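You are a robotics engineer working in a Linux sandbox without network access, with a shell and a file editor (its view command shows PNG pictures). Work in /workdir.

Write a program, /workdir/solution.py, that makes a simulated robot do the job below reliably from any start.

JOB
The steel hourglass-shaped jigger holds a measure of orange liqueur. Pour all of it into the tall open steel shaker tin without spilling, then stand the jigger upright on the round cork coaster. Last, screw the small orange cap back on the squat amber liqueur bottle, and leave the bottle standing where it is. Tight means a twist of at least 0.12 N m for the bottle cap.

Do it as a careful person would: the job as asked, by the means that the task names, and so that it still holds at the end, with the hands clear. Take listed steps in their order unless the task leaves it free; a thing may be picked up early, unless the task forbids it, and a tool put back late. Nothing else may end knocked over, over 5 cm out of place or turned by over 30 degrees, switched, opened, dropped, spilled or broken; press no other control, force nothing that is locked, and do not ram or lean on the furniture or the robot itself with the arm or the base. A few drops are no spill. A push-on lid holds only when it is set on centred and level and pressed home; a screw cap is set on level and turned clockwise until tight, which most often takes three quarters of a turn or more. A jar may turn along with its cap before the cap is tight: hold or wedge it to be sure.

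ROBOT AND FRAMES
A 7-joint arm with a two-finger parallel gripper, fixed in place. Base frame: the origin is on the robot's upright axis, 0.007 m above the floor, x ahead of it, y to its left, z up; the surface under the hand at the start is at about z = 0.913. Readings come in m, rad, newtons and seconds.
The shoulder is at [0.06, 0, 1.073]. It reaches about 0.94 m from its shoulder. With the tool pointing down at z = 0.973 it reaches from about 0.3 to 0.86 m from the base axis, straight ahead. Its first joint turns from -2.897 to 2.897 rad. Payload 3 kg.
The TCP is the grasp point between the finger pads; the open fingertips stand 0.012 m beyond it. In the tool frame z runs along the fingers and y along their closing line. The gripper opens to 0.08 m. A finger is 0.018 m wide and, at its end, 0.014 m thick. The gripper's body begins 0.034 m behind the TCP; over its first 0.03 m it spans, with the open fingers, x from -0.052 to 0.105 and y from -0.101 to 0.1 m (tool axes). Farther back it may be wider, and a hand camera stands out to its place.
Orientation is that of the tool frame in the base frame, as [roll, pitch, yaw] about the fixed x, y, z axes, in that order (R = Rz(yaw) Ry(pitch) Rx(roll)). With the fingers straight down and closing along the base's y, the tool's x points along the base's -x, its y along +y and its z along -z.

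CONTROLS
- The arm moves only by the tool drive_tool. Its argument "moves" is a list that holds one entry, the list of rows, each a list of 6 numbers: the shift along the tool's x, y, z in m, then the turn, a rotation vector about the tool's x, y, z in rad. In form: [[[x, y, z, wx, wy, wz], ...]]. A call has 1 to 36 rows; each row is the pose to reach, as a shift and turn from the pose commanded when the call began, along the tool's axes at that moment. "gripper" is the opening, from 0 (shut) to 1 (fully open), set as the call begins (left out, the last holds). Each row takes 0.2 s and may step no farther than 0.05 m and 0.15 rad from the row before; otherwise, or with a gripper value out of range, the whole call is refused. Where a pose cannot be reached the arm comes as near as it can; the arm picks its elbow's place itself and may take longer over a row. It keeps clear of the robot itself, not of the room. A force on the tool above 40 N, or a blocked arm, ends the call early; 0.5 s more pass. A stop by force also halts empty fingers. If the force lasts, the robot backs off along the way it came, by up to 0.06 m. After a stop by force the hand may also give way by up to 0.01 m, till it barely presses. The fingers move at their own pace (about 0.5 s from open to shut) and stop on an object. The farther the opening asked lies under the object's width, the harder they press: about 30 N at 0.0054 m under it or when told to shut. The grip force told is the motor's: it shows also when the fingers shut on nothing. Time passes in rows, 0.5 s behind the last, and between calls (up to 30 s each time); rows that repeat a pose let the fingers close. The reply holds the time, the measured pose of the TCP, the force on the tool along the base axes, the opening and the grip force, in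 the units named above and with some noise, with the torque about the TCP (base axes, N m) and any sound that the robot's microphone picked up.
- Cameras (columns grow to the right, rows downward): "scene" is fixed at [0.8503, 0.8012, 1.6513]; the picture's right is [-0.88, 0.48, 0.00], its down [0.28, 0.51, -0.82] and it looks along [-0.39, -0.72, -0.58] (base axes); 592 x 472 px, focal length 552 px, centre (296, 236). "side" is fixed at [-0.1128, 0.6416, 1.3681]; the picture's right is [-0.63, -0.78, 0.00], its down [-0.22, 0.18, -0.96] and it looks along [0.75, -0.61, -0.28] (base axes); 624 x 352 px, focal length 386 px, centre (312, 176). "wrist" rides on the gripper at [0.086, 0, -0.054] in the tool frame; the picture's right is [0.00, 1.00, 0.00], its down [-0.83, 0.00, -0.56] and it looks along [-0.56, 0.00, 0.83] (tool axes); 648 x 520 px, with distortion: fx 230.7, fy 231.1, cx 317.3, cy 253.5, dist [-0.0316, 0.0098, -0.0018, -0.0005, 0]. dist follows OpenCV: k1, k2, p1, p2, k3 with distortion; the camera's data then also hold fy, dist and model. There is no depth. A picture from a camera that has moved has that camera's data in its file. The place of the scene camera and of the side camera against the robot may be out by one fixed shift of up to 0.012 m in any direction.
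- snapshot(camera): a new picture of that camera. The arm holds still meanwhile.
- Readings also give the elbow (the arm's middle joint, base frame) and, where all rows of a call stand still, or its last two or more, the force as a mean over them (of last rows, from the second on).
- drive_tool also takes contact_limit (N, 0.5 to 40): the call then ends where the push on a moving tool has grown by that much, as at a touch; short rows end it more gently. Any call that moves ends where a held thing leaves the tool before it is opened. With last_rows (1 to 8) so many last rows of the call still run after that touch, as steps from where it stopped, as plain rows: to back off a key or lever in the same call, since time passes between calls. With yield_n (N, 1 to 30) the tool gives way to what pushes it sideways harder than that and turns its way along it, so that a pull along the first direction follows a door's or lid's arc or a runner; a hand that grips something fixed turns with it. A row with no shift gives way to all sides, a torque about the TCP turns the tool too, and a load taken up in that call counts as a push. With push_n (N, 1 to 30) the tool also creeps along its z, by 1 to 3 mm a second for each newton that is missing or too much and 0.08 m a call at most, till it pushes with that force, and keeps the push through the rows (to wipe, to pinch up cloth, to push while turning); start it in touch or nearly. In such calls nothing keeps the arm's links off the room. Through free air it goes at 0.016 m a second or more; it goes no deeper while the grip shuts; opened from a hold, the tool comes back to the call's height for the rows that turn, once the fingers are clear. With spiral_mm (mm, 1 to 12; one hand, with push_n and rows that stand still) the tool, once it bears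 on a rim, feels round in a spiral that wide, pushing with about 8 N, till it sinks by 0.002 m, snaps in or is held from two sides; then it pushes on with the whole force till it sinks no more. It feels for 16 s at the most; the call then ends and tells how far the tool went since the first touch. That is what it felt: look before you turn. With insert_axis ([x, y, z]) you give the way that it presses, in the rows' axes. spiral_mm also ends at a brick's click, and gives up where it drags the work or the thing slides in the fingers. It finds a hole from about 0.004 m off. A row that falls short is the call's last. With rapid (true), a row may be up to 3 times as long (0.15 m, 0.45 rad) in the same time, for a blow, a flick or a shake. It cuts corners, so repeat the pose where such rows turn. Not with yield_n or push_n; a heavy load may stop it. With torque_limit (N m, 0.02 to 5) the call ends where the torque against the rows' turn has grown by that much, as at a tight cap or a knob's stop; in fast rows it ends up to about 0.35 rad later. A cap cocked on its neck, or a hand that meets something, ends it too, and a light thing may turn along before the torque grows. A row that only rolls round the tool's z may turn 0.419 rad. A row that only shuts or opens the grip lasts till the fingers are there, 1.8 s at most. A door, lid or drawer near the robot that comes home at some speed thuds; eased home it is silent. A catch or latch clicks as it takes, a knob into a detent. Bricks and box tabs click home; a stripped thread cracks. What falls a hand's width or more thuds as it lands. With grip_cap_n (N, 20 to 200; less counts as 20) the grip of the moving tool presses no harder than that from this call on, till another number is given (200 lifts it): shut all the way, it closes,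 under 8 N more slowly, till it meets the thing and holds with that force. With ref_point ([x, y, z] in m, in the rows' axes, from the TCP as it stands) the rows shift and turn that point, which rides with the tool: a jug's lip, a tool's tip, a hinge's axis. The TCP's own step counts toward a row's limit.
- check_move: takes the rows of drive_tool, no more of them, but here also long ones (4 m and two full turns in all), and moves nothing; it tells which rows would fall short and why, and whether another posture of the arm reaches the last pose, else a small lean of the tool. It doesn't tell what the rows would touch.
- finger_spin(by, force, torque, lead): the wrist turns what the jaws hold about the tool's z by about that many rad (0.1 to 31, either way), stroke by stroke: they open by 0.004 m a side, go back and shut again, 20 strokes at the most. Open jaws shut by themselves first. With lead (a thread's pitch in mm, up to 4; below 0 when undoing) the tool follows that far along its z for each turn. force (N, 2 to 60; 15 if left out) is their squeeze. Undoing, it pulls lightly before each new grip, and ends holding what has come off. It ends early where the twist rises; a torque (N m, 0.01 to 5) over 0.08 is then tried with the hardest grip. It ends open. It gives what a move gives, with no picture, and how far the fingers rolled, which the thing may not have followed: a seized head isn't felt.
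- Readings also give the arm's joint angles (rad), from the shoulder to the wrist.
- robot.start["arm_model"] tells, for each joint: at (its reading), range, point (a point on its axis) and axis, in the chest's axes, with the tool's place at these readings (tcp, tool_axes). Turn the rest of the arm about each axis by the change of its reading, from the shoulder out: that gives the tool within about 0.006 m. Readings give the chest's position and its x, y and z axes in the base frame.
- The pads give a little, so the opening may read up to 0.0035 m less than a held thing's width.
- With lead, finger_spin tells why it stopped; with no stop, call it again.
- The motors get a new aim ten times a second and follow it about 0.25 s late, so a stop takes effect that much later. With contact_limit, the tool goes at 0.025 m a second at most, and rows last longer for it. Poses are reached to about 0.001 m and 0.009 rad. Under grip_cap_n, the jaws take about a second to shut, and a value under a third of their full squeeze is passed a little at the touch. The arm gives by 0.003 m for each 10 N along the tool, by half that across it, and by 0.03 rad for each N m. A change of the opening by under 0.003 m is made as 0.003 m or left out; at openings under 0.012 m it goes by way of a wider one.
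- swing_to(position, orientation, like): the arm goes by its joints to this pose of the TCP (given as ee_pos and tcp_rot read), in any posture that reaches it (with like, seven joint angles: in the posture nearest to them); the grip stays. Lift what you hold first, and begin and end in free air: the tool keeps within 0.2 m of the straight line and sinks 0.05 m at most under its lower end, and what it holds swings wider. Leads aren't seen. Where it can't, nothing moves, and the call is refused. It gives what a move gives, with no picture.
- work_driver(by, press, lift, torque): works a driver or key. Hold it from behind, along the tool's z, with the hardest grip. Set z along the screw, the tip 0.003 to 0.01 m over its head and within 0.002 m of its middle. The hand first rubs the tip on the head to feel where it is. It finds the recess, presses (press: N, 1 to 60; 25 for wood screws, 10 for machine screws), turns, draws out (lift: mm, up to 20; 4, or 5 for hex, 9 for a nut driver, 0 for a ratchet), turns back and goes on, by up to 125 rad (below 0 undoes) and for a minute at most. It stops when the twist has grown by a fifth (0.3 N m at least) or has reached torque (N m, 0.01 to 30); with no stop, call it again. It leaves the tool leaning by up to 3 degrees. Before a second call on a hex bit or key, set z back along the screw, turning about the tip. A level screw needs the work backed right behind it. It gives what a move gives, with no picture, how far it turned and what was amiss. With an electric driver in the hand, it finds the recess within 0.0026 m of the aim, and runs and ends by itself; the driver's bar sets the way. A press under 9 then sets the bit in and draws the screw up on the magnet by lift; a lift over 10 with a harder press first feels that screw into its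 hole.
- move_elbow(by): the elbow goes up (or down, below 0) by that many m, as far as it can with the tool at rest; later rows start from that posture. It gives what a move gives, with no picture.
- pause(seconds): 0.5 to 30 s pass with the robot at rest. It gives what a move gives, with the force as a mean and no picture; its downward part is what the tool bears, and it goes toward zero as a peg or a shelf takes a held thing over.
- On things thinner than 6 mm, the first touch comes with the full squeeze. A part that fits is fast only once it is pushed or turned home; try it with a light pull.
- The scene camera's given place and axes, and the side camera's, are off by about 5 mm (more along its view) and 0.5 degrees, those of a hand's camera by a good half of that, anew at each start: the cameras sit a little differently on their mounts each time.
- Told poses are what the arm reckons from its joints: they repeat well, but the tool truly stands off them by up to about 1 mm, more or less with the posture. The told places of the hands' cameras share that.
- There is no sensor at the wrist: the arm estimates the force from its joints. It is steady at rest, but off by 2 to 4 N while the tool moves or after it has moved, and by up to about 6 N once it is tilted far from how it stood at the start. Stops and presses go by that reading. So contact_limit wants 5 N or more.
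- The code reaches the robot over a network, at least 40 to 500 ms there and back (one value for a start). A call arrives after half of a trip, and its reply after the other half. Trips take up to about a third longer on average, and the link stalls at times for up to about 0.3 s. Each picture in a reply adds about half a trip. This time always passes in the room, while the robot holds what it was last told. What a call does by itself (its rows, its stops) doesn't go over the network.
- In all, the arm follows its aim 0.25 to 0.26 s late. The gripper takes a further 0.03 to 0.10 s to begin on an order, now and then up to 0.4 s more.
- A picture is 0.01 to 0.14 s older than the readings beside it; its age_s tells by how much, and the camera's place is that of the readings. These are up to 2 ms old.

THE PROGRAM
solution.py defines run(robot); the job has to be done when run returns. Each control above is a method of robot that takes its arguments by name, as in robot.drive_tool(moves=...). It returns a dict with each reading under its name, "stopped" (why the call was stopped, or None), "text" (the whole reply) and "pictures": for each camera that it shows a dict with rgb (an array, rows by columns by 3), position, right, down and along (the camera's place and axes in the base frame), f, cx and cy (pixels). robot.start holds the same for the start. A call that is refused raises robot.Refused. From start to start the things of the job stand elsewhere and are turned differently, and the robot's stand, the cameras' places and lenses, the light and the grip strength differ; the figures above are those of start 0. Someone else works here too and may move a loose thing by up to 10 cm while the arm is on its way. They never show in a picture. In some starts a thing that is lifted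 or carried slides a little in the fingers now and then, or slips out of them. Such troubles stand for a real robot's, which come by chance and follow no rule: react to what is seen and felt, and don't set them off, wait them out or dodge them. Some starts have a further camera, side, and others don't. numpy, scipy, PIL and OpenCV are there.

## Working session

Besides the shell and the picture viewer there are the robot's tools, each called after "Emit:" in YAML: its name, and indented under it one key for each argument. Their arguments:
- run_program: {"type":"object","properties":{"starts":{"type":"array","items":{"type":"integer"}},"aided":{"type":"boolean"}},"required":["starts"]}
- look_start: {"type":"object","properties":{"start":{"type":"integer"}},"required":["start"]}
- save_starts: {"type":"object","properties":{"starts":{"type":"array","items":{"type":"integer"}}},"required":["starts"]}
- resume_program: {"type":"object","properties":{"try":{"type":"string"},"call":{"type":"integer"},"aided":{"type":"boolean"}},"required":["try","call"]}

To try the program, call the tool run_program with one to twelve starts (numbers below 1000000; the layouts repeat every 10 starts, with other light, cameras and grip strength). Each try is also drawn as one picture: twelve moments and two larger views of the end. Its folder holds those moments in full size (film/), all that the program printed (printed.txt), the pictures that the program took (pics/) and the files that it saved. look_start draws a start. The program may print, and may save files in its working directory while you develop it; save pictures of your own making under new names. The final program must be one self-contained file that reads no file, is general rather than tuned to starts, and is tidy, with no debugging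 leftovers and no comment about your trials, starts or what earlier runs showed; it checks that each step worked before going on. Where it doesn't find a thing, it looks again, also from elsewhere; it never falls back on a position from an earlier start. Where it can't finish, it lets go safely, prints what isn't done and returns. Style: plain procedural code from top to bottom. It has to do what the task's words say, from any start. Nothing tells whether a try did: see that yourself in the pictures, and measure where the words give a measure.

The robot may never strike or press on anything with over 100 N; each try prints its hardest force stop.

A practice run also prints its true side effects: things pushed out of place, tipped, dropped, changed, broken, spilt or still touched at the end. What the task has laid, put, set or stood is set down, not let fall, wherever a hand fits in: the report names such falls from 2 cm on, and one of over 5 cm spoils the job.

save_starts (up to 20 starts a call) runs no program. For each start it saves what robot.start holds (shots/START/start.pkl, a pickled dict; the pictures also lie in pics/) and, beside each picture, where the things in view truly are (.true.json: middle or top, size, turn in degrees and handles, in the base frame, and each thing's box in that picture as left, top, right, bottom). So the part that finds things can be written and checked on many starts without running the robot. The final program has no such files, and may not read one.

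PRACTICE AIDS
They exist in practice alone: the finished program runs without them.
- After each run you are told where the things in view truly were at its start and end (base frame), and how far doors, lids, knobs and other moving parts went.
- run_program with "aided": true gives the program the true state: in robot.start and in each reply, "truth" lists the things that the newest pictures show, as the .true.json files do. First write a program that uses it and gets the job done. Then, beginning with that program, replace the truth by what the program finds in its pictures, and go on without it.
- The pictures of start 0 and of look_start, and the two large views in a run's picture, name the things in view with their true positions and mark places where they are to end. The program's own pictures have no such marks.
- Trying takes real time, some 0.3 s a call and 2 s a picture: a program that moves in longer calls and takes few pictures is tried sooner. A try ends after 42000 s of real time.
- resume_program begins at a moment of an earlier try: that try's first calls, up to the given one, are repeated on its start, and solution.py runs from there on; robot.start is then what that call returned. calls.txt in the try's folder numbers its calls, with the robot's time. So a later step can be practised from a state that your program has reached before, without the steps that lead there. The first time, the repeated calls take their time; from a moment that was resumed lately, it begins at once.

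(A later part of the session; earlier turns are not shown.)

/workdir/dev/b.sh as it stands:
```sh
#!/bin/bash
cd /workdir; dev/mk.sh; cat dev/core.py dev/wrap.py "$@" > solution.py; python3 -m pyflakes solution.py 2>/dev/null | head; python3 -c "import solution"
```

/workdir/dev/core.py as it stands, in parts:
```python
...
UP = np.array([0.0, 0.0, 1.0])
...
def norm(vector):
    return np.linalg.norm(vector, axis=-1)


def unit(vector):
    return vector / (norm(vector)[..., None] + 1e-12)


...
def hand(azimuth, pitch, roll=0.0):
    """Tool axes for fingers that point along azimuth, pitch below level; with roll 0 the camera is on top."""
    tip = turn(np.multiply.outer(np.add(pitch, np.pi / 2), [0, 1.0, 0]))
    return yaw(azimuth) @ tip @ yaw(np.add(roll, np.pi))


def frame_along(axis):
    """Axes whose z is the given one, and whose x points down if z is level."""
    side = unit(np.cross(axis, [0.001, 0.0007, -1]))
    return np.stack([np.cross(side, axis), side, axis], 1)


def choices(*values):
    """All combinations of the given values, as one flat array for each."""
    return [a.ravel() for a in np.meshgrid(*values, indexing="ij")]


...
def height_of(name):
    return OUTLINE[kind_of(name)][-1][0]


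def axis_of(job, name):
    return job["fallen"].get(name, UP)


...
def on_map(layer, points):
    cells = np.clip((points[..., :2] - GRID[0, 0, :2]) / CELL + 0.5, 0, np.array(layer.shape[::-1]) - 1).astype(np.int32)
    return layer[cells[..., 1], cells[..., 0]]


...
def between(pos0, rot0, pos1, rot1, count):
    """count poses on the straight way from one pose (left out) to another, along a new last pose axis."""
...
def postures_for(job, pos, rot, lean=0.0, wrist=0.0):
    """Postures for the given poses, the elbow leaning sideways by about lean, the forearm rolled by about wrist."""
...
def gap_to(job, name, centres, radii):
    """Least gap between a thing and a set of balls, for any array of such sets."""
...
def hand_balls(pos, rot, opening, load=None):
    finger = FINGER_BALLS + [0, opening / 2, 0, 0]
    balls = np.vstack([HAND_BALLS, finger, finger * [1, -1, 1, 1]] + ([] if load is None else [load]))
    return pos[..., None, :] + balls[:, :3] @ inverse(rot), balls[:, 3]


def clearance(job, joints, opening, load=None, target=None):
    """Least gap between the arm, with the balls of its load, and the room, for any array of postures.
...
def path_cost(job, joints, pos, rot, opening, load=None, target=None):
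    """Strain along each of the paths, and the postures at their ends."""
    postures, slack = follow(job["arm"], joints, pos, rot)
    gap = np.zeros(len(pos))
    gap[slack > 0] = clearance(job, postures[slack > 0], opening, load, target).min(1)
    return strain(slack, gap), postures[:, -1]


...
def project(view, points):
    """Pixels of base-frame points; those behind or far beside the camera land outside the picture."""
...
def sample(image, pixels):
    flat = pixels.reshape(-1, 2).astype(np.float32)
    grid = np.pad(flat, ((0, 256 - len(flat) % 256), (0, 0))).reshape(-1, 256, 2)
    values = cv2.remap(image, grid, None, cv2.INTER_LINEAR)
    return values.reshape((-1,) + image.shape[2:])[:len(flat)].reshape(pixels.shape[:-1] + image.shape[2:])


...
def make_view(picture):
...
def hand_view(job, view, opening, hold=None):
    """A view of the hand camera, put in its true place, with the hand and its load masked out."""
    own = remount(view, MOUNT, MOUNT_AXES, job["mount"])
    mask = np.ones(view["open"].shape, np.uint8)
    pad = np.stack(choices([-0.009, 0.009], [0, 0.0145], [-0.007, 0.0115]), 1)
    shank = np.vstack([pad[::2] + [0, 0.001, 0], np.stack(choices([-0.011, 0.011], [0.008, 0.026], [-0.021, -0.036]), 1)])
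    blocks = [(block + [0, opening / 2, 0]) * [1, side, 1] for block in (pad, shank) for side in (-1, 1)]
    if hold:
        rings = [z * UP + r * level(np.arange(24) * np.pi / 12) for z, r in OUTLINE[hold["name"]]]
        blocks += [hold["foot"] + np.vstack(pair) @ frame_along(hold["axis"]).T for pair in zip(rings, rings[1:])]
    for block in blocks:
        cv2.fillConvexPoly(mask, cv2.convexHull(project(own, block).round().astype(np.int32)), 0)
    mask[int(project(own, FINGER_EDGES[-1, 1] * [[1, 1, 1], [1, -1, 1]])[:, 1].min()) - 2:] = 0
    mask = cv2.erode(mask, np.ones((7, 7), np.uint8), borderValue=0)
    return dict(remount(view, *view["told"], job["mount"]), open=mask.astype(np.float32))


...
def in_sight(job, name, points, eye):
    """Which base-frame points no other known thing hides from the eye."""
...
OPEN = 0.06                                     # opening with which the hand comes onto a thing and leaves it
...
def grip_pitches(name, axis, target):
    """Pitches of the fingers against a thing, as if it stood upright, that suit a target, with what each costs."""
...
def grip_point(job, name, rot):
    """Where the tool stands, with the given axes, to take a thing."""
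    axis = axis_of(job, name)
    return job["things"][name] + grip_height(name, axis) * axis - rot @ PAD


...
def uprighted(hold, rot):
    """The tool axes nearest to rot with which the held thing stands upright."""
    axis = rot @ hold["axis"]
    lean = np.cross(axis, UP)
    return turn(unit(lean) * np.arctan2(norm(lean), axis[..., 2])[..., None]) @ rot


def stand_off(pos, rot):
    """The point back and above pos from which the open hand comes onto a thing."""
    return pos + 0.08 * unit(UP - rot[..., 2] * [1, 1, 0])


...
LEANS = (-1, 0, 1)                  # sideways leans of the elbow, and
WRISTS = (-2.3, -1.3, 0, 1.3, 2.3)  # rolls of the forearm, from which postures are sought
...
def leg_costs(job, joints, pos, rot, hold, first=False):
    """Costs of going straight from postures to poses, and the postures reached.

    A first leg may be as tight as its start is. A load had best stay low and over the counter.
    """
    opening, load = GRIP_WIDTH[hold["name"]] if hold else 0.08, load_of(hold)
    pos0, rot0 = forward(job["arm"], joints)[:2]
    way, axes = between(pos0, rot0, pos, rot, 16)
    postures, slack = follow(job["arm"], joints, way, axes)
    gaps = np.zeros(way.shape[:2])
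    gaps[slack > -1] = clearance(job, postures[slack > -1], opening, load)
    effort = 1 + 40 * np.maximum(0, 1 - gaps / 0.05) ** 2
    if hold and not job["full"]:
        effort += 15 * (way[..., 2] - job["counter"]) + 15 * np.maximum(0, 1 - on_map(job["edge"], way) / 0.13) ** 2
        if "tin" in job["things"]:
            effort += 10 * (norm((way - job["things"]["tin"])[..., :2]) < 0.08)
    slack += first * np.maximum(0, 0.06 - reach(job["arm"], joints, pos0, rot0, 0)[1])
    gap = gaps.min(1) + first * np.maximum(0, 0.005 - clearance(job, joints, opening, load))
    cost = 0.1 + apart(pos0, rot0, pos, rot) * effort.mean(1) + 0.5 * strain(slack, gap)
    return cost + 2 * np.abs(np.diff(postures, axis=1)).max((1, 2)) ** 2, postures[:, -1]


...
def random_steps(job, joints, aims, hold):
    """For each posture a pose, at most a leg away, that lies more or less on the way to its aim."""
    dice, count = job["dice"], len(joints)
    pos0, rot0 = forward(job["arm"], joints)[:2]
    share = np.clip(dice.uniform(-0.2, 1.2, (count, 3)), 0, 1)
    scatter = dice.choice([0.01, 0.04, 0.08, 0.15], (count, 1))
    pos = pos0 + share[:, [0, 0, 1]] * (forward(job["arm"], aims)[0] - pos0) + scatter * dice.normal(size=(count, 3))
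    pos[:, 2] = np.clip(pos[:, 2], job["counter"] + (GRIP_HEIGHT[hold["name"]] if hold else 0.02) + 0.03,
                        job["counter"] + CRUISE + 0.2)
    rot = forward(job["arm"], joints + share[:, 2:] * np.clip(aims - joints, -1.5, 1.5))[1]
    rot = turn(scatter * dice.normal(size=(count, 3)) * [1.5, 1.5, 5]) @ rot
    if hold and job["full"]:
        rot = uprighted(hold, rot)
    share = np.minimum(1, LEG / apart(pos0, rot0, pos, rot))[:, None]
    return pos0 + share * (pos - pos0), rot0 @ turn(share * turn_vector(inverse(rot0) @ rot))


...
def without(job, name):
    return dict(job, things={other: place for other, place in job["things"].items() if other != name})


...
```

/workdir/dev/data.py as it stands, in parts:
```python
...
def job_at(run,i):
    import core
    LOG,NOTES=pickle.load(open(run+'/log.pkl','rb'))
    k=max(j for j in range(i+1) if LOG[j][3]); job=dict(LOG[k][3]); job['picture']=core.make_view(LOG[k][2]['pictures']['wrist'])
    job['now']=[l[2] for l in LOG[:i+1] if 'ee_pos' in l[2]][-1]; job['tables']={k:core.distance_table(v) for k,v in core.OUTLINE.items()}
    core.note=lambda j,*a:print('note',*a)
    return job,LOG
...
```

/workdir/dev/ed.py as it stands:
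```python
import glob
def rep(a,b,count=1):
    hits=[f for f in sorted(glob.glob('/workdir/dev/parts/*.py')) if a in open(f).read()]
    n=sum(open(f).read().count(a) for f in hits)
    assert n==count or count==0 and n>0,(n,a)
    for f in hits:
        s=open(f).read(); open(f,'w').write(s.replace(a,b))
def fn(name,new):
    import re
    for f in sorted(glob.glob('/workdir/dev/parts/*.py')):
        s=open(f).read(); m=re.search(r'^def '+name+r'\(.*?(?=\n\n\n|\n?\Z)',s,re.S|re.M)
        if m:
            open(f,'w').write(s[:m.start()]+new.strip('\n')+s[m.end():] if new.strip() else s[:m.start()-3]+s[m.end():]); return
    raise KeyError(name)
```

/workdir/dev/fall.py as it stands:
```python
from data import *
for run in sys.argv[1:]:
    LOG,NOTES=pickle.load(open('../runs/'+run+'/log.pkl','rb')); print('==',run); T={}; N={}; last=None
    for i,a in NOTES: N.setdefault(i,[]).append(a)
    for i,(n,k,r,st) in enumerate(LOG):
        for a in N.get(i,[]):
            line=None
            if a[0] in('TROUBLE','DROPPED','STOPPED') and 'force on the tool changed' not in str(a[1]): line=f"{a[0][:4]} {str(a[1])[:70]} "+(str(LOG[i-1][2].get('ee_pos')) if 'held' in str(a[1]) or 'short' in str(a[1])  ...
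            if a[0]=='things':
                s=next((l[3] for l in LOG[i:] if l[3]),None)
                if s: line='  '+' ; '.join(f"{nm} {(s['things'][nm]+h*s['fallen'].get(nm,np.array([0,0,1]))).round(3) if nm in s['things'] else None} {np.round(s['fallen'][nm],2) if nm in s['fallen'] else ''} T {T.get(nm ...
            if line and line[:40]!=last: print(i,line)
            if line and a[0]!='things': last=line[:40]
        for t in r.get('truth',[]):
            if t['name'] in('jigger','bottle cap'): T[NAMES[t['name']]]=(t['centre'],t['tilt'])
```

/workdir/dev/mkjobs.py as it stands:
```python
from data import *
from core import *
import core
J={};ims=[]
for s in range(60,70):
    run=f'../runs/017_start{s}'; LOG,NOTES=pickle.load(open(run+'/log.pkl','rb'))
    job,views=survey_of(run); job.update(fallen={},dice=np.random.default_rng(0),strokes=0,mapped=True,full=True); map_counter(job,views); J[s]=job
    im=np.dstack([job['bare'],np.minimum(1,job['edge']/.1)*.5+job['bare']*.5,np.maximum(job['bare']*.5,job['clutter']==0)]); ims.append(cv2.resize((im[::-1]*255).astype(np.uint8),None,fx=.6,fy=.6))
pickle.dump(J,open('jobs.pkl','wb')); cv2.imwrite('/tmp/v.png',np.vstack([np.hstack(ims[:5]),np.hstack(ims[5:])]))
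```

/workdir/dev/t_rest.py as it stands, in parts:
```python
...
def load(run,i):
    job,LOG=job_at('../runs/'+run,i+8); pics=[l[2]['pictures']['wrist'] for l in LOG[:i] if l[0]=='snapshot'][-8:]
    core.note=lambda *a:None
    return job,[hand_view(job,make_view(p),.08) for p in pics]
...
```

Emit:
run_program:
  starts: [60,62,63,64,65,67,68,69]
  aided: true

```text
start 60: the program ran to its end; ended at 799 s after 403 calls; force stops 0; side effects: liqueur/cap tipped; picture: runs/023_start60/film.png
truly, at the start (base frame, m): jigger middle [0.756, 0.281, 0.981], turned -111.0 degrees; shaker tin middle [0.602, 0.198, 1.003], turned 163.0 degrees; coaster top [0.427, 0.254, 0.926], turned 160.0 degrees; orange liqueur bottle middle [0.747, -0.028, 1.029], turned -75.0 degrees
truly, at the end (base frame, m): jigger middle [0.431, 0.249, 0.987], turned -116.0 degrees; shaker tin middle [0.602, 0.198, 1.003], turned 163.0 degrees; coaster top [0.427, 0.254, 0.926], turned 160.0 degrees; orange liqueur bottle middle [0.747, -0.028, 1.029], turned -75.0 degrees
Trouble: practice drop.
Trouble: practice drop.
Trouble: there is no clear way to take the cap.
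Trouble: there is no clear way to take the cap.
Trouble: there is no clear way to take the cap.
Trouble: there is no clear way to take the cap.
Trouble: there is no clear way to take the cap.
Trouble: there is no clear way to take the cap.
Trouble: there is no clear way to take the cap.
Trouble: there is no clear way to take the cap.
Not done: the cap is not tight on the bottle.

start 62: the program ran to its end; ended at 588 s after 320 calls; force stops 0; side effects: liqueur/cap tipped; picture: runs/023_start62/film.png
truly, at the start (base frame, m): jigger middle [0.656, 0.132, 0.989], turned 29.0 degrees; shaker tin middle [0.683, 0.297, 1.011], turned -41.0 degrees; coaster top [0.472, 0.363, 0.934], turned -136.0 degrees; orange liqueur bottle middle [0.784, 0.18, 1.037], turned -81.0 degrees
truly, at the end (base frame, m): jigger middle [0.471, 0.363, 0.995], turned 48.0 degrees; shaker tin middle [0.683, 0.297, 1.011], turned -41.0 degrees; coaster top [0.472, 0.363, 0.934], turned -136.0 degrees; orange liqueur bottle middle [0.784, 0.18, 1.037], turned -81.0 degrees; martini glass middle [0.412, 0.522, 1.01], turned 115.0 degrees
Trouble: practice drop.
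Trouble: practice drop.
Trouble: there is no clear way to take the cap.
Trouble: there is no clear way to take the cap.
Trouble: there is no clear way to take the cap.
Trouble: there is no clear way to take the cap.
Trouble: there is no clear way to take the cap.
Trouble: there is no clear way to take the cap.
Trouble: there is no clear way to take the cap.
Trouble: there is no clear way to take the cap.
Not done: the cap is not tight on the bottle.

start 63: the program ran to its end; ended at 575 s after 318 calls; force stops 0; side effects: liqueur/cap tipped; liqueur/cap was dropped, not set down; jigger was dropped, not set down; picture: runs/023_start63/film.png
truly, at the start (base frame, m): jigger middle [0.636, 0.068, 0.975], turned -145.0 degrees; shaker tin middle [0.853, 0.293, 0.997], turned -165.0 degrees; coaster top [0.468, 0.213, 0.92], turned -84.0 degrees; orange liqueur bottle middle [0.735, -0.056, 1.023], turned 113.0 degrees
truly, at the end (base frame, m): jigger middle [0.466, 0.214, 0.981], turned 156.0 degrees; shaker tin middle [0.853, 0.293, 0.997], turned -165.0 degrees; coaster top [0.468, 0.213, 0.92], turned -84.0 degrees; orange liqueur bottle middle [0.735, -0.056, 1.023], turned 113.0 degrees; bottle pourer middle [0.868, 0.019, 1.287], turned -134.0 degrees; mezcal bottle middle [0.868, 0.019, 1.089], turned -134.0 degrees
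Trouble: practice drop.
Trouble: practice drop.
Trouble: there is no clear way to take the cap.
Trouble: there is no clear way to take the cap.
Trouble: there is no clear way to take the cap.
Trouble: there is no clear way to take the cap.
Trouble: there is no clear way to take the cap.
Trouble: there is no clear way to take the cap.
Trouble: there is no clear way to take the cap.
Trouble: there is no clear way to take the cap.
Not done: the cap is not tight on the bottle.

start 64: the program ran to its end; ended at 875 s after 563 calls; force stops 0; side effects: none; picture: runs/023_start64/film.png
truly, at the start (base frame, m): jigger middle [0.616, 0.257, 0.978], turned 46.0 degrees; shaker tin middle [0.894, 0.363, 1.0], turned 105.0 degrees; coaster top [0.505, 0.382, 0.923], turned -82.0 degrees; orange liqueur bottle middle [0.849, -0.023, 1.026], turned -91.0 degrees
truly, at the end (base frame, m): jigger middle [0.505, 0.381, 0.984], turned 86.0 degrees; shaker tin middle [0.894, 0.363, 1.0], turned 105.0 degrees; coaster top [0.505, 0.382, 0.923], turned -82.0 degrees; orange liqueur bottle middle [0.848, -0.022, 1.026], turned -91.0 degrees; bottle pourer middle [0.889, 0.124, 1.29], turned -133.0 degrees; bottle cap middle [0.848, -0.022, 1.127], turned 29.0 degrees
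Trouble: practice drop.
Trouble: practice drop.
Trouble: the cap lay awkwardly and has been put down anew.
Done.

start 65: the program ran to its end; ended at 705 s after 380 calls; force stops 0; side effects: liqueur/cap tipped; picture: runs/023_start65/film.png
truly, at the start (base frame, m): jigger middle [0.682, 0.095, 0.972], turned 61.0 degrees; shaker tin middle [0.769, 0.387, 0.994], turned -26.0 degrees; coaster top [0.458, 0.318, 0.917], turned -27.0 degrees; orange liqueur bottle middle [0.836, 0.238, 1.02], turned -68.0 degrees; bottle pourer middle [0.878, 0.074, 1.284], turned -133.0 degrees
truly, at the end (base frame, m): jigger middle [0.459, 0.318, 0.978], turned 88.0 degrees; shaker tin middle [0.769, 0.387, 0.994], turned -26.0 degrees; coaster top [0.458, 0.318, 0.917], turned -27.0 degrees; orange liqueur bottle middle [0.836, 0.238, 1.02], turned -68.0 degrees
Trouble: practice drop.
Trouble: practice drop.
Trouble: the cap is not found.
Trouble: the cap is not found.
Trouble: there is no clear way to take the cap.
Trouble: there is no clear way to take the cap.
Trouble: there is no clear way to take the cap.
Trouble: there is no clear way to take the cap.
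Trouble: there is no clear way to take the cap.
Trouble: the cap is not found.
Not done: the cap is not tight on the bottle.

start 67: the program ran to its end; ended at 771 s after 499 calls; force stops 0; side effects: none; picture: runs/023_start67/film.png
truly, at the start (base frame, m): jigger middle [0.359, 0.468, 0.986], turned 94.0 degrees; shaker tin middle [0.689, 0.241, 1.008], turned 43.0 degrees; coaster top [0.407, 0.604, 0.931], turned -94.0 degrees; orange liqueur bottle middle [0.378, 0.294, 1.034], turned 65.0 degrees
truly, at the end (base frame, m): jigger middle [0.407, 0.603, 0.992], turned 109.0 degrees; shaker tin middle [0.689, 0.241, 1.008], turned 43.0 degrees; coaster top [0.407, 0.604, 0.931], turned -94.0 degrees; orange liqueur bottle middle [0.381, 0.294, 1.034], turned 66.0 degrees; bottle pourer middle [0.524, 0.161, 1.298], turned -178.0 degrees; bottle cap middle [0.381, 0.294, 1.135], turned -25.0 degrees; mezcal bottle middle [0.524, 0.161, 1.1], turned -178.0 degrees
Trouble: practice drop.
Trouble: practice drop.
Done.

start 68: the program ran to its end; ended at 713 s after 326 calls; force stops 0; side effects: liqueur/cap tipped; picture: runs/023_start68/film.png
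truly, at the start (base frame, m): jigger middle [0.535, 0.398, 0.986], turned -47.0 degrees; shaker tin middle [0.785, 0.224, 1.008], turned 128.0 degrees; coaster top [0.427, 0.343, 0.931], turned -145.0 degrees; orange liqueur bottle middle [0.727, 0.049, 1.034], turned -41.0 degrees; martini glass middle [0.362, 0.501, 1.008], turned 121.0 degrees; garnish board middle [0.165, 0.525, 0.948], turned 143.0 degrees; egg middle [0.207, 0.557, 0.961], turned -17.0 degrees; terracotta dish middle [0.281, 0.584, 0.961], turned 141.0 degrees
truly, at the end (base frame, m): jigger middle [0.428, 0.342, 0.992], turned -113.0 degrees; shaker tin middle [0.785, 0.224, 1.008], turned 128.0 degrees; coaster top [0.427, 0.343, 0.931], turned -145.0 degrees; orange liqueur bottle middle [0.727, 0.049, 1.034], turned -41.0 degrees; bottle pourer middle [0.881, 0.133, 1.298], turned -129.0 degrees
Trouble: practice drop.
Trouble: practice drop.
Trouble: there is no clear way to take the cap.
Trouble: there is no clear way to take the cap.
Trouble: there is no clear way to take the cap.
Trouble: there is no clear way to take the cap.
Trouble: there is no clear way to take the cap.
Trouble: there is no clear way to take the cap.
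Trouble: there is no clear way to take the cap.
Trouble: there is no clear way to take the cap.
Not done: the cap is not tight on the bottle.

start 69: the program ran to its end; ended at 1165 s after 696 calls; force stops 0; side effects: none; picture: runs/023_start69/film.png
truly, at the start (base frame, m): jigger middle [0.484, 0.145, 0.971], turned -32.0 degrees; shaker tin middle [0.74, 0.225, 0.993], turned -35.0 degrees; coaster top [0.466, 0.319, 0.916], turned 123.0 degrees; orange liqueur bottle middle [0.715, -0.017, 1.019], turned 68.0 degrees
truly, at the end (base frame, m): jigger middle [0.466, 0.32, 0.977], turned 44.0 degrees; shaker tin middle [0.74, 0.225, 0.993], turned -35.0 degrees; coaster top [0.467, 0.319, 0.916], turned 123.0 degrees; orange liqueur bottle middle [0.716, -0.018, 1.019], turned 67.0 degrees; bottle pourer middle [0.836, 0.049, 1.283], turned -133.0 degrees; bottle cap middle [0.716, -0.018, 1.12], turned 159.0 degrees
Trouble: practice drop.
Trouble: practice drop.
Trouble: the cap lay awkwardly and has been put down anew.
Trouble: the hand was held up at the cap.
Trouble: the arm fell short of its aim.
Trouble: stopped in row 27: the held thing left the tool.
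Trouble: stopped in row 10: the held thing left the tool.
Done.
```

```bash
cd /workdir/dev; export OMP_NUM_THREADS=1 OPENBLAS_NUM_THREADS=1; cat > v_fall.py <<'EOF'
from data import *
from core import *
import core
rows=[]
for run in sys.argv[2:]:
    name=sys.argv[1]
    LOG,NOTES=pickle.load(open('../runs/'+run+'/log.pkl','rb'))
    k=max(j for j,l in enumerate(LOG) if l[3] and name in l[3]['things']); job=job_at('../runs/'+run,k)[0]; P=job['things'][name]+height_of(name)/2*axis_of(job,name)
    near=sorted((round(norm(p[:2]-P[:2]),3),n) for n,p in job['things'].items() if n!=name)[:3]
    print(run,k,[np.round(a[1],2) for i,a in NOTES if a[0]=='DROPPED'][-1:],P,axis_of(job,name).round(1),'r %.2f'%norm(P[:2]-job['arm']['points'][0][:2]),[(float(a),b) for a,b in near],'edge %.2f clut %.2f'%(on_map(job['edge'],P),on_map(job['clutter'],P)))
    V=[hand_view(job,make_view(l[2]['pictures']['wrist']),.08) for l in [l for l in LOG[:k] if l[0]=='snapshot'][-8:]]
    V=sorted(V,key=lambda v:-(sample(v['open'],project(v,P[None]))[0]*in_sight(job,name,P[None],v['pos'])[0]*(unit(P-v['pos'])@v['rot'][:,2])))[:2]; row=[]
    for v in V:
        f=frame_along(unit(v['pos']-P)); g=np.mgrid[-.14:.14:260j,.14:-.14:260j].T@f[:,:2].T+P
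        row.append(sample(v['rgb'],project(v,g))[...,::-1]*255)
    rows.append(np.vstack(row))
cv2.imwrite('/tmp/v.png',np.hstack(rows).astype(np.uint8))
EOF
python3 v_fall.py cap 023_start{60,62,63,65,68}; python3 fall.py 023_start69 | cut -c1-200 | sed 's/jigger.*; //'
```

```text
023_start60 387 [array([0.69, 0.18, 1.13])] [0.653 0.436 0.931] [ 0.  0. -1.] r 0.74 [(0.069, 'strainer'), (0.22, 'martini 2'), (0.243, 'tin')] edge 0.35 clut 0.26
023_start62 318 [array([0.7 , 0.39, 1.05])] [0.616 0.424 0.939] [ 0.  0. -1.] r 0.70 [(0.065, 'strainer'), (0.143, 'tin'), (0.157, 'jigger')] edge 0.25 clut 0.28
023_start63 316 [array([0.67, 0.07, 1.13])] [1.107 0.123 0.925] [ 0.  0. -1.] r 1.05 [(0.116, 'pint'), (0.261, 'mezcal'), (0.304, 'tin')] edge 0.45 clut 0.79
023_start65 356 [array([0.74, 0.23, 1.13])] [0.831 0.372 0.923] [ 0.7 -0.7  0. ] r 0.86 [(0.063, 'tin'), (0.134, 'bottle'), (0.252, 'strainer')] edge 0.40 clut 0.45
023_start68 324 [array([0.66, 0.37, 1.09])] [0.914 0.472 0.938] [ 0.  0. -1.] r 0.98 [(0.278, 'tin'), (0.34, 'mezcal'), (0.343, 'strainer')] edge 0.48 clut 0.51
== 023_start69
20   cap [0.642 0.321 0.921]  T None
61 DROP [0.466 0.291 1.033] 
61 TROU practice drop 
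85   cap [0.642 0.322 0.921]  T ([0.642, 0.32, 0.922], 0)
147 DROP [0.627 0.307 1.019] 
147 TROU practice drop 
169   cap [0.656 0.366 0.922] [ 0.  0. -1.] T ([0.656, 0.364, 0.922], 180)
206 TROU the cap lay awkwardly and has been put down anew 
228   cap [0.558 0.183 0.921] [ 0.  0. -1.] T ([0.557, 0.182, 0.922], 180)
241 TROU the hand was held up at the cap [0.5592, 0.1754, 0.9255]
244 TROU the arm fell short of its aim [0.5529, 0.1792, 1.2258]
266   cap [0.557 0.183 0.921] [ 0.  0. -1.] T ([0.557, 0.182, 0.922], 180)
288 STOP stopped in row 27: the held thing left the tool; the commanded pose is [0.5612, 0.1803, 0.9577]
288 TROU stopped in row 27: the held thing left the tool [0.5612, 0.1803, 0.9577]
311   cap [0.559 0.179 0.925] [ 0.94 -0.35  0.  ] T ([0.559, 0.178, 0.926], 90)
331 STOP stopped in row 10: the held thing left the tool; the commanded pose is [0.569, 0.1814, 1.0082]
331 TROU stopped in row 10: the held thing left the tool [0.569, 0.1814, 1.0082]
354   cap [0.656 0.149 0.92 ]  T ([0.656, 0.148, 0.922], 0)
```

View /tmp/v.png

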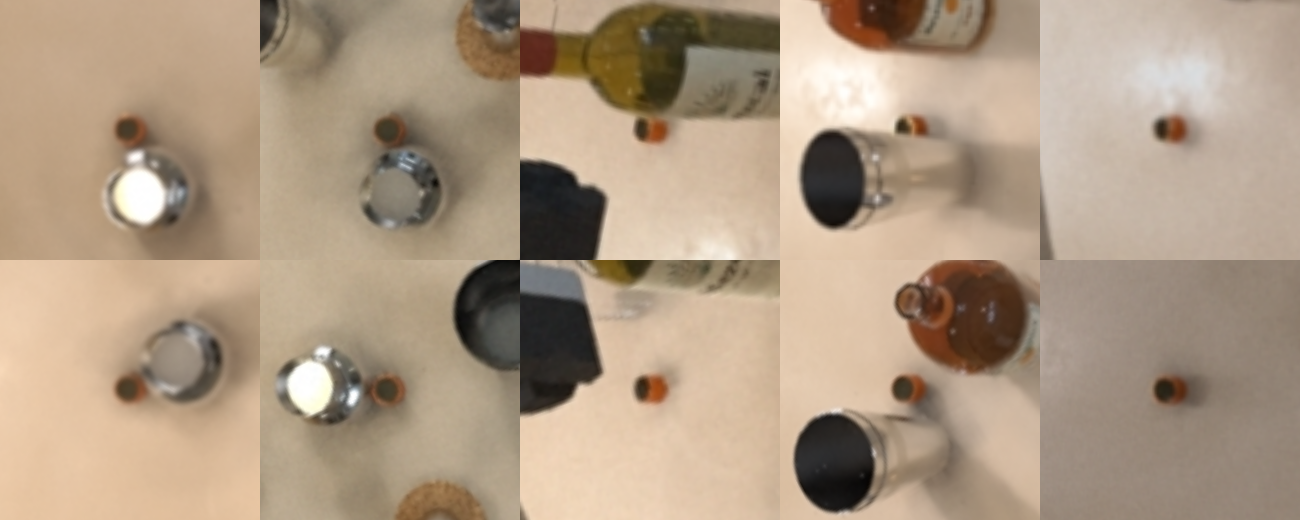

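```bash
cd /workdir/dev; export OMP_NUM_THREADS=1 OPENBLAS_NUM_THREADS=1; cat > t_why.py <<'EOF'
from data import *
from core import *
import core
name=sys.argv[1]
for run in sys.argv[2:]:
    LOG,NOTES=pickle.load(open('../runs/'+run+'/log.pkl','rb'))
    k=max(j for j,l in enumerate(LOG) if l[3] and name in l[3]['things']); job=job_at('../runs/'+run,k)[0]
    later, axis = without(job, name), axis_of(job, name); print(run, job['things'][name], job['things']['strainer'], [ (round(float(a[2]),1),round(float(a[3]),1)) for i,a in NOTES if a[0]=='grip' and i>k-25])
    sides = np.arange(42) * np.pi / 21 if abs(axis[2]) > 0.5 else np.linspace(-0.2, 0.2, 7)
    side, lean, wrist = choices(sides, LEANS, WRISTS)
    for pitch in grip_pitches(name, axis, 'counter'):
        rot = frame_along(axis) @ hand(side, pitch); pos = grip_point(job, name, rot)
        gripping, slack = postures_for(job, pos, rot, lean, wrist); c=clearance(later,gripping,OPEN)
        cost, ready = path_cost(later, gripping, *between(pos, rot, stand_off(pos, rot), rot, 6), OPEN, target="coaster")
        cen,rad=hand_balls(pos,rot,OPEN); g=np.min([gap_to(later,n,cen,rad) for n in later['things']]+[(cen[:,:-6,2]-rad[:-6]).min(1)-job['counter']+.008],0)
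        if g.max()>-.01: print(' %.2f reach %d clear %d both %d path %d bestgap(reach) %.3f'%(pitch,(slack>.05).sum(),(g>.003).sum(),((slack>.05)&(c>.003)).sum(),np.isfinite(cost).sum(),np.max(np.where(slack>.05,c,-1))))
EOF
python3 t_why.py cap 023_start{60,62,65}
```

```text
023_start60 [0.653 0.436 0.943] [0.586 0.422 0.918] []
 -2.62 reach 234 clear 0 both 0 path 0 bestgap(reach) -0.013
 -2.36 reach 279 clear 105 both 0 path 0 bestgap(reach) -0.007
 -2.09 reach 304 clear 105 both 0 path 0 bestgap(reach) -0.001
 -1.83 reach 494 clear 0 both 0 path 0 bestgap(reach) -0.002
 -1.57 reach 491 clear 0 both 0 path 0 bestgap(reach) -0.003
 -1.31 reach 490 clear 0 both 0 path 0 bestgap(reach) -0.002
 -1.05 reach 344 clear 105 both 0 path 0 bestgap(reach) -0.001
023_start62 [0.616 0.424 0.951] [0.617 0.489 0.927] []
 -2.09 reach 391 clear 0 both 0 path 0 bestgap(reach) -0.010
 -1.83 reach 494 clear 0 both 0 path 0 bestgap(reach) -0.006
 -1.57 reach 492 clear 0 both 0 path 0 bestgap(reach) -0.005
 -1.31 reach 492 clear 0 both 0 path 0 bestgap(reach) -0.007
 -1.05 reach 386 clear 0 both 0 path 0 bestgap(reach) -0.010
023_start65 [0.823 0.381 0.923] [0.591 0.449 0.91 ] []
 0.26 reach 0 clear 0 both 0 path 0 bestgap(reach) -1.000
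```

```bash
cd /workdir/dev; export OMP_NUM_THREADS=1 OPENBLAS_NUM_THREADS=1
cat > p.py <<'EOF'
from ed import *
rep('''        if "tin" in job["things"]:
            effort += 10''','''        effort += 12 * np.minimum(0.4, norm(axes @ hold["axis"] - UP))
        if "tin" in job["things"]:
            effort += 10''')
rep('A load had best stay low and over the counter.','A load had best stay upright, low and over the counter.')
rep('''    if hold and job["full"]:
        rot = uprighted(hold, rot)
''','''    if hold:
        rot = np.where(job["full"] | (dice.uniform(size=(count, 1, 1)) < 0.6), uprighted(hold, rot), rot)
''')
EOF
python3 p.py; ./b.sh; python3 mkjobs.py; python3 t_plan.py | cut -c1-200
```

```text
60
  jigger 5s p 0.48 [(8.3, 10.1), (8.8, 11.4), (8.9, 11.8)] down 2 | tin 5.0>6.5 2s z[12 15 20] lip [47 41 23 14] | coaster 0.1>11.2 3s z[13  3] up 3.0
  cap 5s p 1.57 [(1.4, 6.3), (1.5, 6.6), (1.6, 5.9)] down 3 | bottle 0.1>4.5 1s z[12 23 24 26 25]
61
  jigger 6s p 0.10 [(4.3, 5.2), (4.3, 5.6), (4.5, 5.1)] down 2 | tin 3.6>4.5 2s z[13 20] lip [53 47 28 13] | coaster 0.9>7.9 2s z[3 6 5 3] up 0.7
  cap 5s p 1.78 [(2.2, 5.1), (2.2, 5.4), (2.2, 4.9)] down 2 | bottle 0.2>3.5 1s z[21 27 26]
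62
  jigger 6s p 0.10 [(4.1, 5.3), (4.2, 5.3), (4.3, 4.9)] down 2 | tin 2.9>4.1 2s z[12 20] lip [47 40 22 13] | coaster 0.9>9.7 2s z[7 3] up 0.7
  cap 5s p 1.15 [(6.5, 15.6), (6.5, 15.6), (6.5, 15.3)] down 2 | bottle 0.2>7.8 2s z[11 21 27 25]
63
  jigger 6s p 0.10 [(4.1, 5.1), (4.2, 4.9), (4.2, 5.0)] down 2 | tin 3.2>4.1 2s z[20 20] lip [47 41 23 13] | coaster 0.9>11.0 2s z[12 10  3] up 1.8
  cap 5s p 1.57 [(1.0, 4.7), (1.0, 4.7), (1.1, 4.2)] down 2 | bottle 0.1>3.5 1s z[25 25]
64
  jigger 6s p 0.10 [(5.0, 5.2), (5.1, 5.2), (5.2, 5.2)] down 2 | tin 3.7>4.5 2s z[14 20] lip [53 47 29 14] | coaster 0.9>8.3 2s z[7 6 3] up 1.5
  cap 5s p 1.95 [(2.4, 5.7), (2.4, 5.7), (2.4, 6.1)] down 2 | bottle 0.3>3.8 1s z[ 6 24 25 25]
65
  jigger 6s p 0.10 [(4.0, 6.2), (4.1, 6.3), (4.1, 6.3)] down 2 | tin 3.2>5.6 2s z[22 20] lip [46 40 22 13] | coaster 0.9>11.1 2s z[12  8  5  3] up 1.2
  cap 4s p 1.95 [(3.7, 7.5), (3.7, 7.8), (3.8, 7.6)] down 2 | bottle 0.8>5.1 1s z[ 8 27 25]
66
  jigger 6s p 0.10 [(4.3, 4.9), (4.4, 4.9), (4.4, 4.9)] down 2 | tin 3.2>4.1 2s z[21 20] lip [46 40 22 13] | coaster 0.9>7.7 2s z[15 11  3] up 0.7
  cap 5s p 1.78 [(1.6, 5.7), (1.6, 5.5), (1.7, 5.6)] down 2 | bottle 0.2>3.7 1s z[12 27 26]
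67
  jigger 5s p 0.10 [(4.9, 6.3), (5.0, 6.5), (5.1, 6.4)] down 2 | tin 3.6>5.1 2s z[20 20] lip [55 49 34 15] | coaster 0.9>9.4 2s z[11  7  8  3] up 0.9
  cap 5s p 1.57 [(1.2, 3.7), (1.2, 3.6), (1.3, 3.8)] down 2 | bottle 0.1>2.6 1s z[27 26]
68
  jigger 11s p 0.10 [(6.8, inf), (7.0, inf), (7.0, 7.9), (7.1, 6.8)] down 2 | tin 3.0>6.5 2s z[22 19 23 20] lip [47 40 22 13] | coaster 0.9>11.8 2s z[5 5 3] up 2.5
  cap 4s p 1.57 [(0.9, 4.6), (0.9, 4.5), (0.9, 4.5)] down 2 | bottle 0.1>3.6 1s z[13 27 25]
69
  jigger 6s p 0.10 [(3.9, 4.9), (4.3, 5.1), (4.8, 5.1)] down 2 | tin 2.9>3.9 2s z[16 20] lip [46 40 22 13] | coaster 0.9>10.5 2s z[7 3] up 2.5
  cap 4s p 1.57 [(1.2, 5.0), (1.2, 5.1), (1.3, 5.1)] down 2 | bottle 0.1>4.0 1s z[11 26 25]
```

Emit:
run_program:
  starts: [70,71,72,73,74,75,76,77,78,79,80,81]

```text
start 70: the program ran to its end; ended at 675 s after 461 calls; force stops 0; side effects: none; picture: runs/024_start70/film.png
truly, at the start (base frame, m): jigger middle [0.756, 0.281, 0.984], turned -111.0 degrees; shaker tin middle [0.602, 0.198, 1.006], turned 163.0 degrees; coaster top [0.427, 0.254, 0.929], turned 160.0 degrees; orange liqueur bottle middle [0.747, -0.028, 1.032], turned -75.0 degrees
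truly, at the end (base frame, m): jigger middle [0.424, 0.254, 0.99], turned -74.0 degrees; shaker tin middle [0.602, 0.198, 1.006], turned 163.0 degrees; coaster top [0.427, 0.254, 0.929], turned 160.0 degrees; orange liqueur bottle middle [0.746, -0.026, 1.032], turned -75.0 degrees; bottle cap middle [0.746, -0.026, 1.133], turned 153.0 degrees; bottle pourer middle [0.865, 0.039, 1.296], turned -135.0 degrees
Done.

start 71: the program ran to its end; ended at 650 s after 407 calls; force stops 0; side effects: none; picture: runs/024_start71/film.png
truly, at the start (base frame, m): jigger middle [0.308, 0.548, 0.987], turned -10.0 degrees; shaker tin middle [0.632, 0.456, 1.009], turned -160.0 degrees; coaster top [0.267, 0.701, 0.932], turned 139.0 degrees; orange liqueur bottle middle [0.315, 0.27, 1.035], turned -162.0 degrees; bottle pourer middle [0.442, 0.314, 1.299], turned -178.0 degrees; pint glass middle [0.634, 0.119, 1.001], turned 92.0 degrees; mezcal bottle middle [0.442, 0.314, 1.101], turned -178.0 degrees; ice cube middle [0.441, -0.096, 1.015], turned 28.0 degrees; ice cube middle [0.401, -0.076, 1.015], turned 106.0 degrees; ice cube middle [0.438, -0.095, 0.991], turned 53.0 degrees; ice cube middle [0.403, -0.121, 1.015], turned 121.0 degrees; lime juice glass middle [0.396, 0.044, 0.962], turned 92.0 degrees; ice cube middle [0.443, -0.142, 1.015], turned -33.0 degrees; ice cube middle [0.398, -0.078, 0.991], turned 72.0 degrees; ice cube middle [0.363, -0.099, 1.015], turned 153.0 degrees; ice cube middle [0.442, -0.138, 0.991], turned -31.0 degrees
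truly, at the end (base frame, m): jigger middle [0.264, 0.699, 0.993], turned 33.0 degrees; shaker tin middle [0.632, 0.456, 1.009], turned -160.0 degrees; coaster top [0.267, 0.701, 0.932], turned 139.0 degrees; orange liqueur bottle middle [0.317, 0.27, 1.035], turned -159.0 degrees; bottle pourer middle [0.442, 0.314, 1.299], turned -178.0 degrees; bottle cap middle [0.317, 0.27, 1.136], turned -21.0 degrees; mezcal bottle middle [0.442, 0.314, 1.101], turned -178.0 degrees
Done.

start 72: the program ran to its end; ended at 642 s after 437 calls; force stops 0; side effects: none; picture: runs/024_start72/film.png
truly, at the start (base frame, m): jigger middle [0.656, 0.132, 0.988], turned 29.0 degrees; shaker tin middle [0.683, 0.297, 1.01], turned -41.0 degrees; coaster top [0.472, 0.363, 0.933], turned -136.0 degrees; orange liqueur bottle middle [0.784, 0.18, 1.036], turned -81.0 degrees
truly, at the end (base frame, m): jigger middle [0.469, 0.364, 0.994], turned 41.0 degrees; shaker tin middle [0.683, 0.297, 1.01], turned -41.0 degrees; coaster top [0.472, 0.363, 0.933], turned -136.0 degrees; orange liqueur bottle middle [0.783, 0.181, 1.036], turned -81.0 degrees; bottle cap middle [0.783, 0.181, 1.136], turned 84.0 degrees; bottle pourer middle [0.895, 0.108, 1.3], turned -135.0 degrees
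Done.

start 73: the program ran to its end; ended at 700 s after 424 calls; force stops 0; side effects: none; picture: runs/024_start73/film.png
truly, at the start (base frame, m): jigger middle [0.636, 0.067, 0.98], turned -145.0 degrees; shaker tin middle [0.853, 0.293, 1.002], turned -165.0 degrees; coaster top [0.468, 0.213, 0.925], turned -84.0 degrees; orange liqueur bottle middle [0.735, -0.056, 1.028], turned 113.0 degrees; martini glass middle [0.379, 0.425, 1.001], turned 116.0 degrees; shaker cap middle [0.585, 0.395, 1.004], turned 136.0 degrees; martini glass middle [0.456, 0.512, 1.001], turned -64.0 degrees
truly, at the end (base frame, m): jigger middle [0.462, 0.215, 0.986], turned -108.0 degrees; shaker tin middle [0.853, 0.293, 1.002], turned -165.0 degrees; coaster top [0.468, 0.213, 0.925], turned -84.0 degrees; orange liqueur bottle middle [0.737, -0.053, 1.028], turned 113.0 degrees; bottle cap middle [0.737, -0.053, 1.128], turned 82.0 degrees; bottle pourer middle [0.868, 0.019, 1.292], turned -134.0 degrees
Done.

start 74: the program ran to its end; ended at 611 s after 415 calls; force stops 0; side effects: none; picture: runs/024_start74/film.png
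truly, at the start (base frame, m): jigger middle [0.616, 0.257, 0.989], turned 46.0 degrees; shaker tin middle [0.894, 0.363, 1.011], turned 105.0 degrees; coaster top [0.505, 0.382, 0.934], turned -82.0 degrees; orange liqueur bottle middle [0.849, -0.023, 1.037], turned -91.0 degrees
truly, at the end (base frame, m): jigger middle [0.504, 0.384, 0.995], turned 87.0 degrees; shaker tin middle [0.894, 0.363, 1.011], turned 105.0 degrees; coaster top [0.505, 0.382, 0.934], turned -82.0 degrees; orange liqueur bottle middle [0.847, -0.024, 1.037], turned -95.0 degrees; bottle pourer middle [0.889, 0.124, 1.301], turned -133.0 degrees; bottle cap middle [0.847, -0.024, 1.137], turned -7.0 degrees
Done.

start 75: the program ran to its end; ended at 645 s after 440 calls; force stops 0; side effects: none; picture: runs/024_start75/film.png
truly, at the start (base frame, m): jigger middle [0.682, 0.095, 0.98], turned 61.0 degrees; shaker tin middle [0.769, 0.387, 1.002], turned -26.0 degrees; coaster top [0.458, 0.318, 0.925], turned -27.0 degrees; orange liqueur bottle middle [0.836, 0.238, 1.028], turned -68.0 degrees
truly, at the end (base frame, m): jigger middle [0.457, 0.319, 0.986], turned 94.0 degrees; shaker tin middle [0.769, 0.387, 1.002], turned -26.0 degrees; coaster top [0.458, 0.318, 0.925], turned -27.0 degrees; orange liqueur bottle middle [0.834, 0.239, 1.028], turned -69.0 degrees; bottle pourer middle [0.878, 0.074, 1.291], turned -133.0 degrees; bottle cap middle [0.834, 0.239, 1.128], turned 6.0 degrees
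Done.

start 76: the program ran to its end; ended at 713 s after 448 calls; force stops 0; side effects: none; picture: runs/024_start76/film.png
truly, at the start (base frame, m): jigger middle [0.553, 0.247, 0.978], turned -129.0 degrees; shaker tin middle [0.773, 0.473, 1.0], turned -1.0 degrees; coaster top [0.494, 0.353, 0.923], turned 32.0 degrees; orange liqueur bottle middle [0.768, 0.042, 1.026], turned 143.0 degrees; bottle pourer middle [0.924, 0.134, 1.29], turned -128.0 degrees
truly, at the end (base frame, m): jigger middle [0.494, 0.353, 0.984], turned -161.0 degrees; shaker tin middle [0.773, 0.473, 1.0], turned -1.0 degrees; coaster top [0.494, 0.353, 0.923], turned 32.0 degrees; orange liqueur bottle middle [0.769, 0.042, 1.026], turned 143.0 degrees; bottle cap middle [0.769, 0.042, 1.127], turned 32.0 degrees; bottle pourer middle [0.924, 0.134, 1.29], turned -128.0 degrees
Done.

start 77: the program ran to its end; ended at 691 s after 447 calls; force stops 0; side effects: none; picture: runs/024_start77/film.png
truly, at the start (base frame, m): jigger middle [0.36, 0.468, 0.985], turned 94.0 degrees; shaker tin middle [0.689, 0.241, 1.007], turned 43.0 degrees; coaster top [0.407, 0.604, 0.93], turned -94.0 degrees; orange liqueur bottle middle [0.378, 0.294, 1.033], turned 65.0 degrees
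truly, at the end (base frame, m): jigger middle [0.404, 0.603, 0.991], turned 150.0 degrees; shaker tin middle [0.689, 0.241, 1.007], turned 43.0 degrees; coaster top [0.407, 0.604, 0.93], turned -94.0 degrees; orange liqueur bottle middle [0.38, 0.293, 1.033], turned 65.0 degrees; bottle pourer middle [0.524, 0.161, 1.297], turned -178.0 degrees; bottle cap middle [0.38, 0.293, 1.134], turned 43.0 degrees; mezcal bottle middle [0.524, 0.161, 1.099], turned -178.0 degrees
Done.

start 78: the program ran to its end; ended at 817 s after 485 calls; force stops 0; side effects: none; picture: runs/024_start78/film.png
truly, at the start (base frame, m): jigger middle [0.535, 0.398, 0.988], turned -47.0 degrees; shaker tin middle [0.785, 0.224, 1.01], turned 128.0 degrees; coaster top [0.427, 0.343, 0.933], turned -145.0 degrees; orange liqueur bottle middle [0.727, 0.049, 1.036], turned -41.0 degrees
truly, at the end (base frame, m): jigger middle [0.426, 0.343, 0.994], turned -153.0 degrees; shaker tin middle [0.785, 0.224, 1.01], turned 128.0 degrees; coaster top [0.427, 0.343, 0.933], turned -145.0 degrees; orange liqueur bottle middle [0.729, 0.051, 1.036], turned -38.0 degrees; bottle cap middle [0.729, 0.051, 1.137], turned 50.0 degrees; bottle pourer middle [0.881, 0.133, 1.3], turned -129.0 degrees
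Done.

start 79: the program ran to its end; ended at 677 s after 470 calls; force stops 0; side effects: none; picture: runs/024_start79/film.png
truly, at the start (base frame, m): jigger middle [0.484, 0.145, 0.975], turned -32.0 degrees; shaker tin middle [0.74, 0.225, 0.997], turned -35.0 degrees; coaster top [0.466, 0.319, 0.92], turned 123.0 degrees; orange liqueur bottle middle [0.715, -0.017, 1.023], turned 68.0 degrees
truly, at the end (base frame, m): jigger middle [0.463, 0.318, 0.981], turned 23.0 degrees; shaker tin middle [0.74, 0.225, 0.997], turned -35.0 degrees; coaster top [0.466, 0.319, 0.92], turned 123.0 degrees; orange liqueur bottle middle [0.714, -0.018, 1.023], turned 69.0 degrees; bottle cap middle [0.714, -0.018, 1.124], turned 81.0 degrees; bottle pourer middle [0.836, 0.049, 1.287], turned -133.0 degrees
Done.

start 80: the program ran to its end; ended at 810 s after 441 calls; force stops 0; side effects: none; picture: runs/024_start80/film.png
truly, at the start (base frame, m): jigger middle [0.756, 0.281, 0.988], turned -111.0 degrees; shaker tin middle [0.602, 0.198, 1.01], turned 163.0 degrees; coaster top [0.427, 0.254, 0.933], turned 160.0 degrees; orange liqueur bottle middle [0.747, -0.027, 1.036], turned -75.0 degrees; martini glass middle [0.383, 0.454, 1.01], turned 115.0 degrees; martini glass middle [0.46, 0.54, 1.01], turned -65.0 degrees
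truly, at the end (base frame, m): jigger middle [0.425, 0.253, 0.994], turned -76.0 degrees; shaker tin middle [0.602, 0.198, 1.01], turned 163.0 degrees; coaster top [0.427, 0.254, 0.933], turned 160.0 degrees; orange liqueur bottle middle [0.748, -0.03, 1.036], turned -74.0 degrees; bottle cap middle [0.748, -0.03, 1.136], turned 153.0 degrees; bottle pourer middle [0.865, 0.039, 1.3], turned -135.0 degrees
Done.

start 81: the program ran to its end; ended at 782 s after 475 calls; force stops 0; side effects: none; picture: runs/024_start81/film.png
truly, at the start (base frame, m): jigger middle [0.36, 0.5, 0.978], turned -10.0 degrees; shaker tin middle [0.684, 0.408, 1.0], turned -160.0 degrees; coaster top [0.319, 0.653, 0.923], turned 139.0 degrees; orange liqueur bottle middle [0.367, 0.222, 1.026], turned -162.0 degrees; bottle pourer middle [0.494, 0.266, 1.29], turned -178.0 degrees; mezcal bottle middle [0.494, 0.266, 1.092], turned -178.0 degrees
truly, at the end (base frame, m): jigger middle [0.317, 0.652, 0.984], turned 58.0 degrees; shaker tin middle [0.684, 0.408, 1.0], turned -160.0 degrees; coaster top [0.319, 0.653, 0.923], turned 139.0 degrees; orange liqueur bottle middle [0.367, 0.225, 1.026], turned -162.0 degrees; bottle pourer middle [0.494, 0.266, 1.29], turned -178.0 degrees; bottle cap middle [0.367, 0.225, 1.127], turned -20.0 degrees; mezcal bottle middle [0.494, 0.266, 1.092], turned -178.0 degrees
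Done.
```

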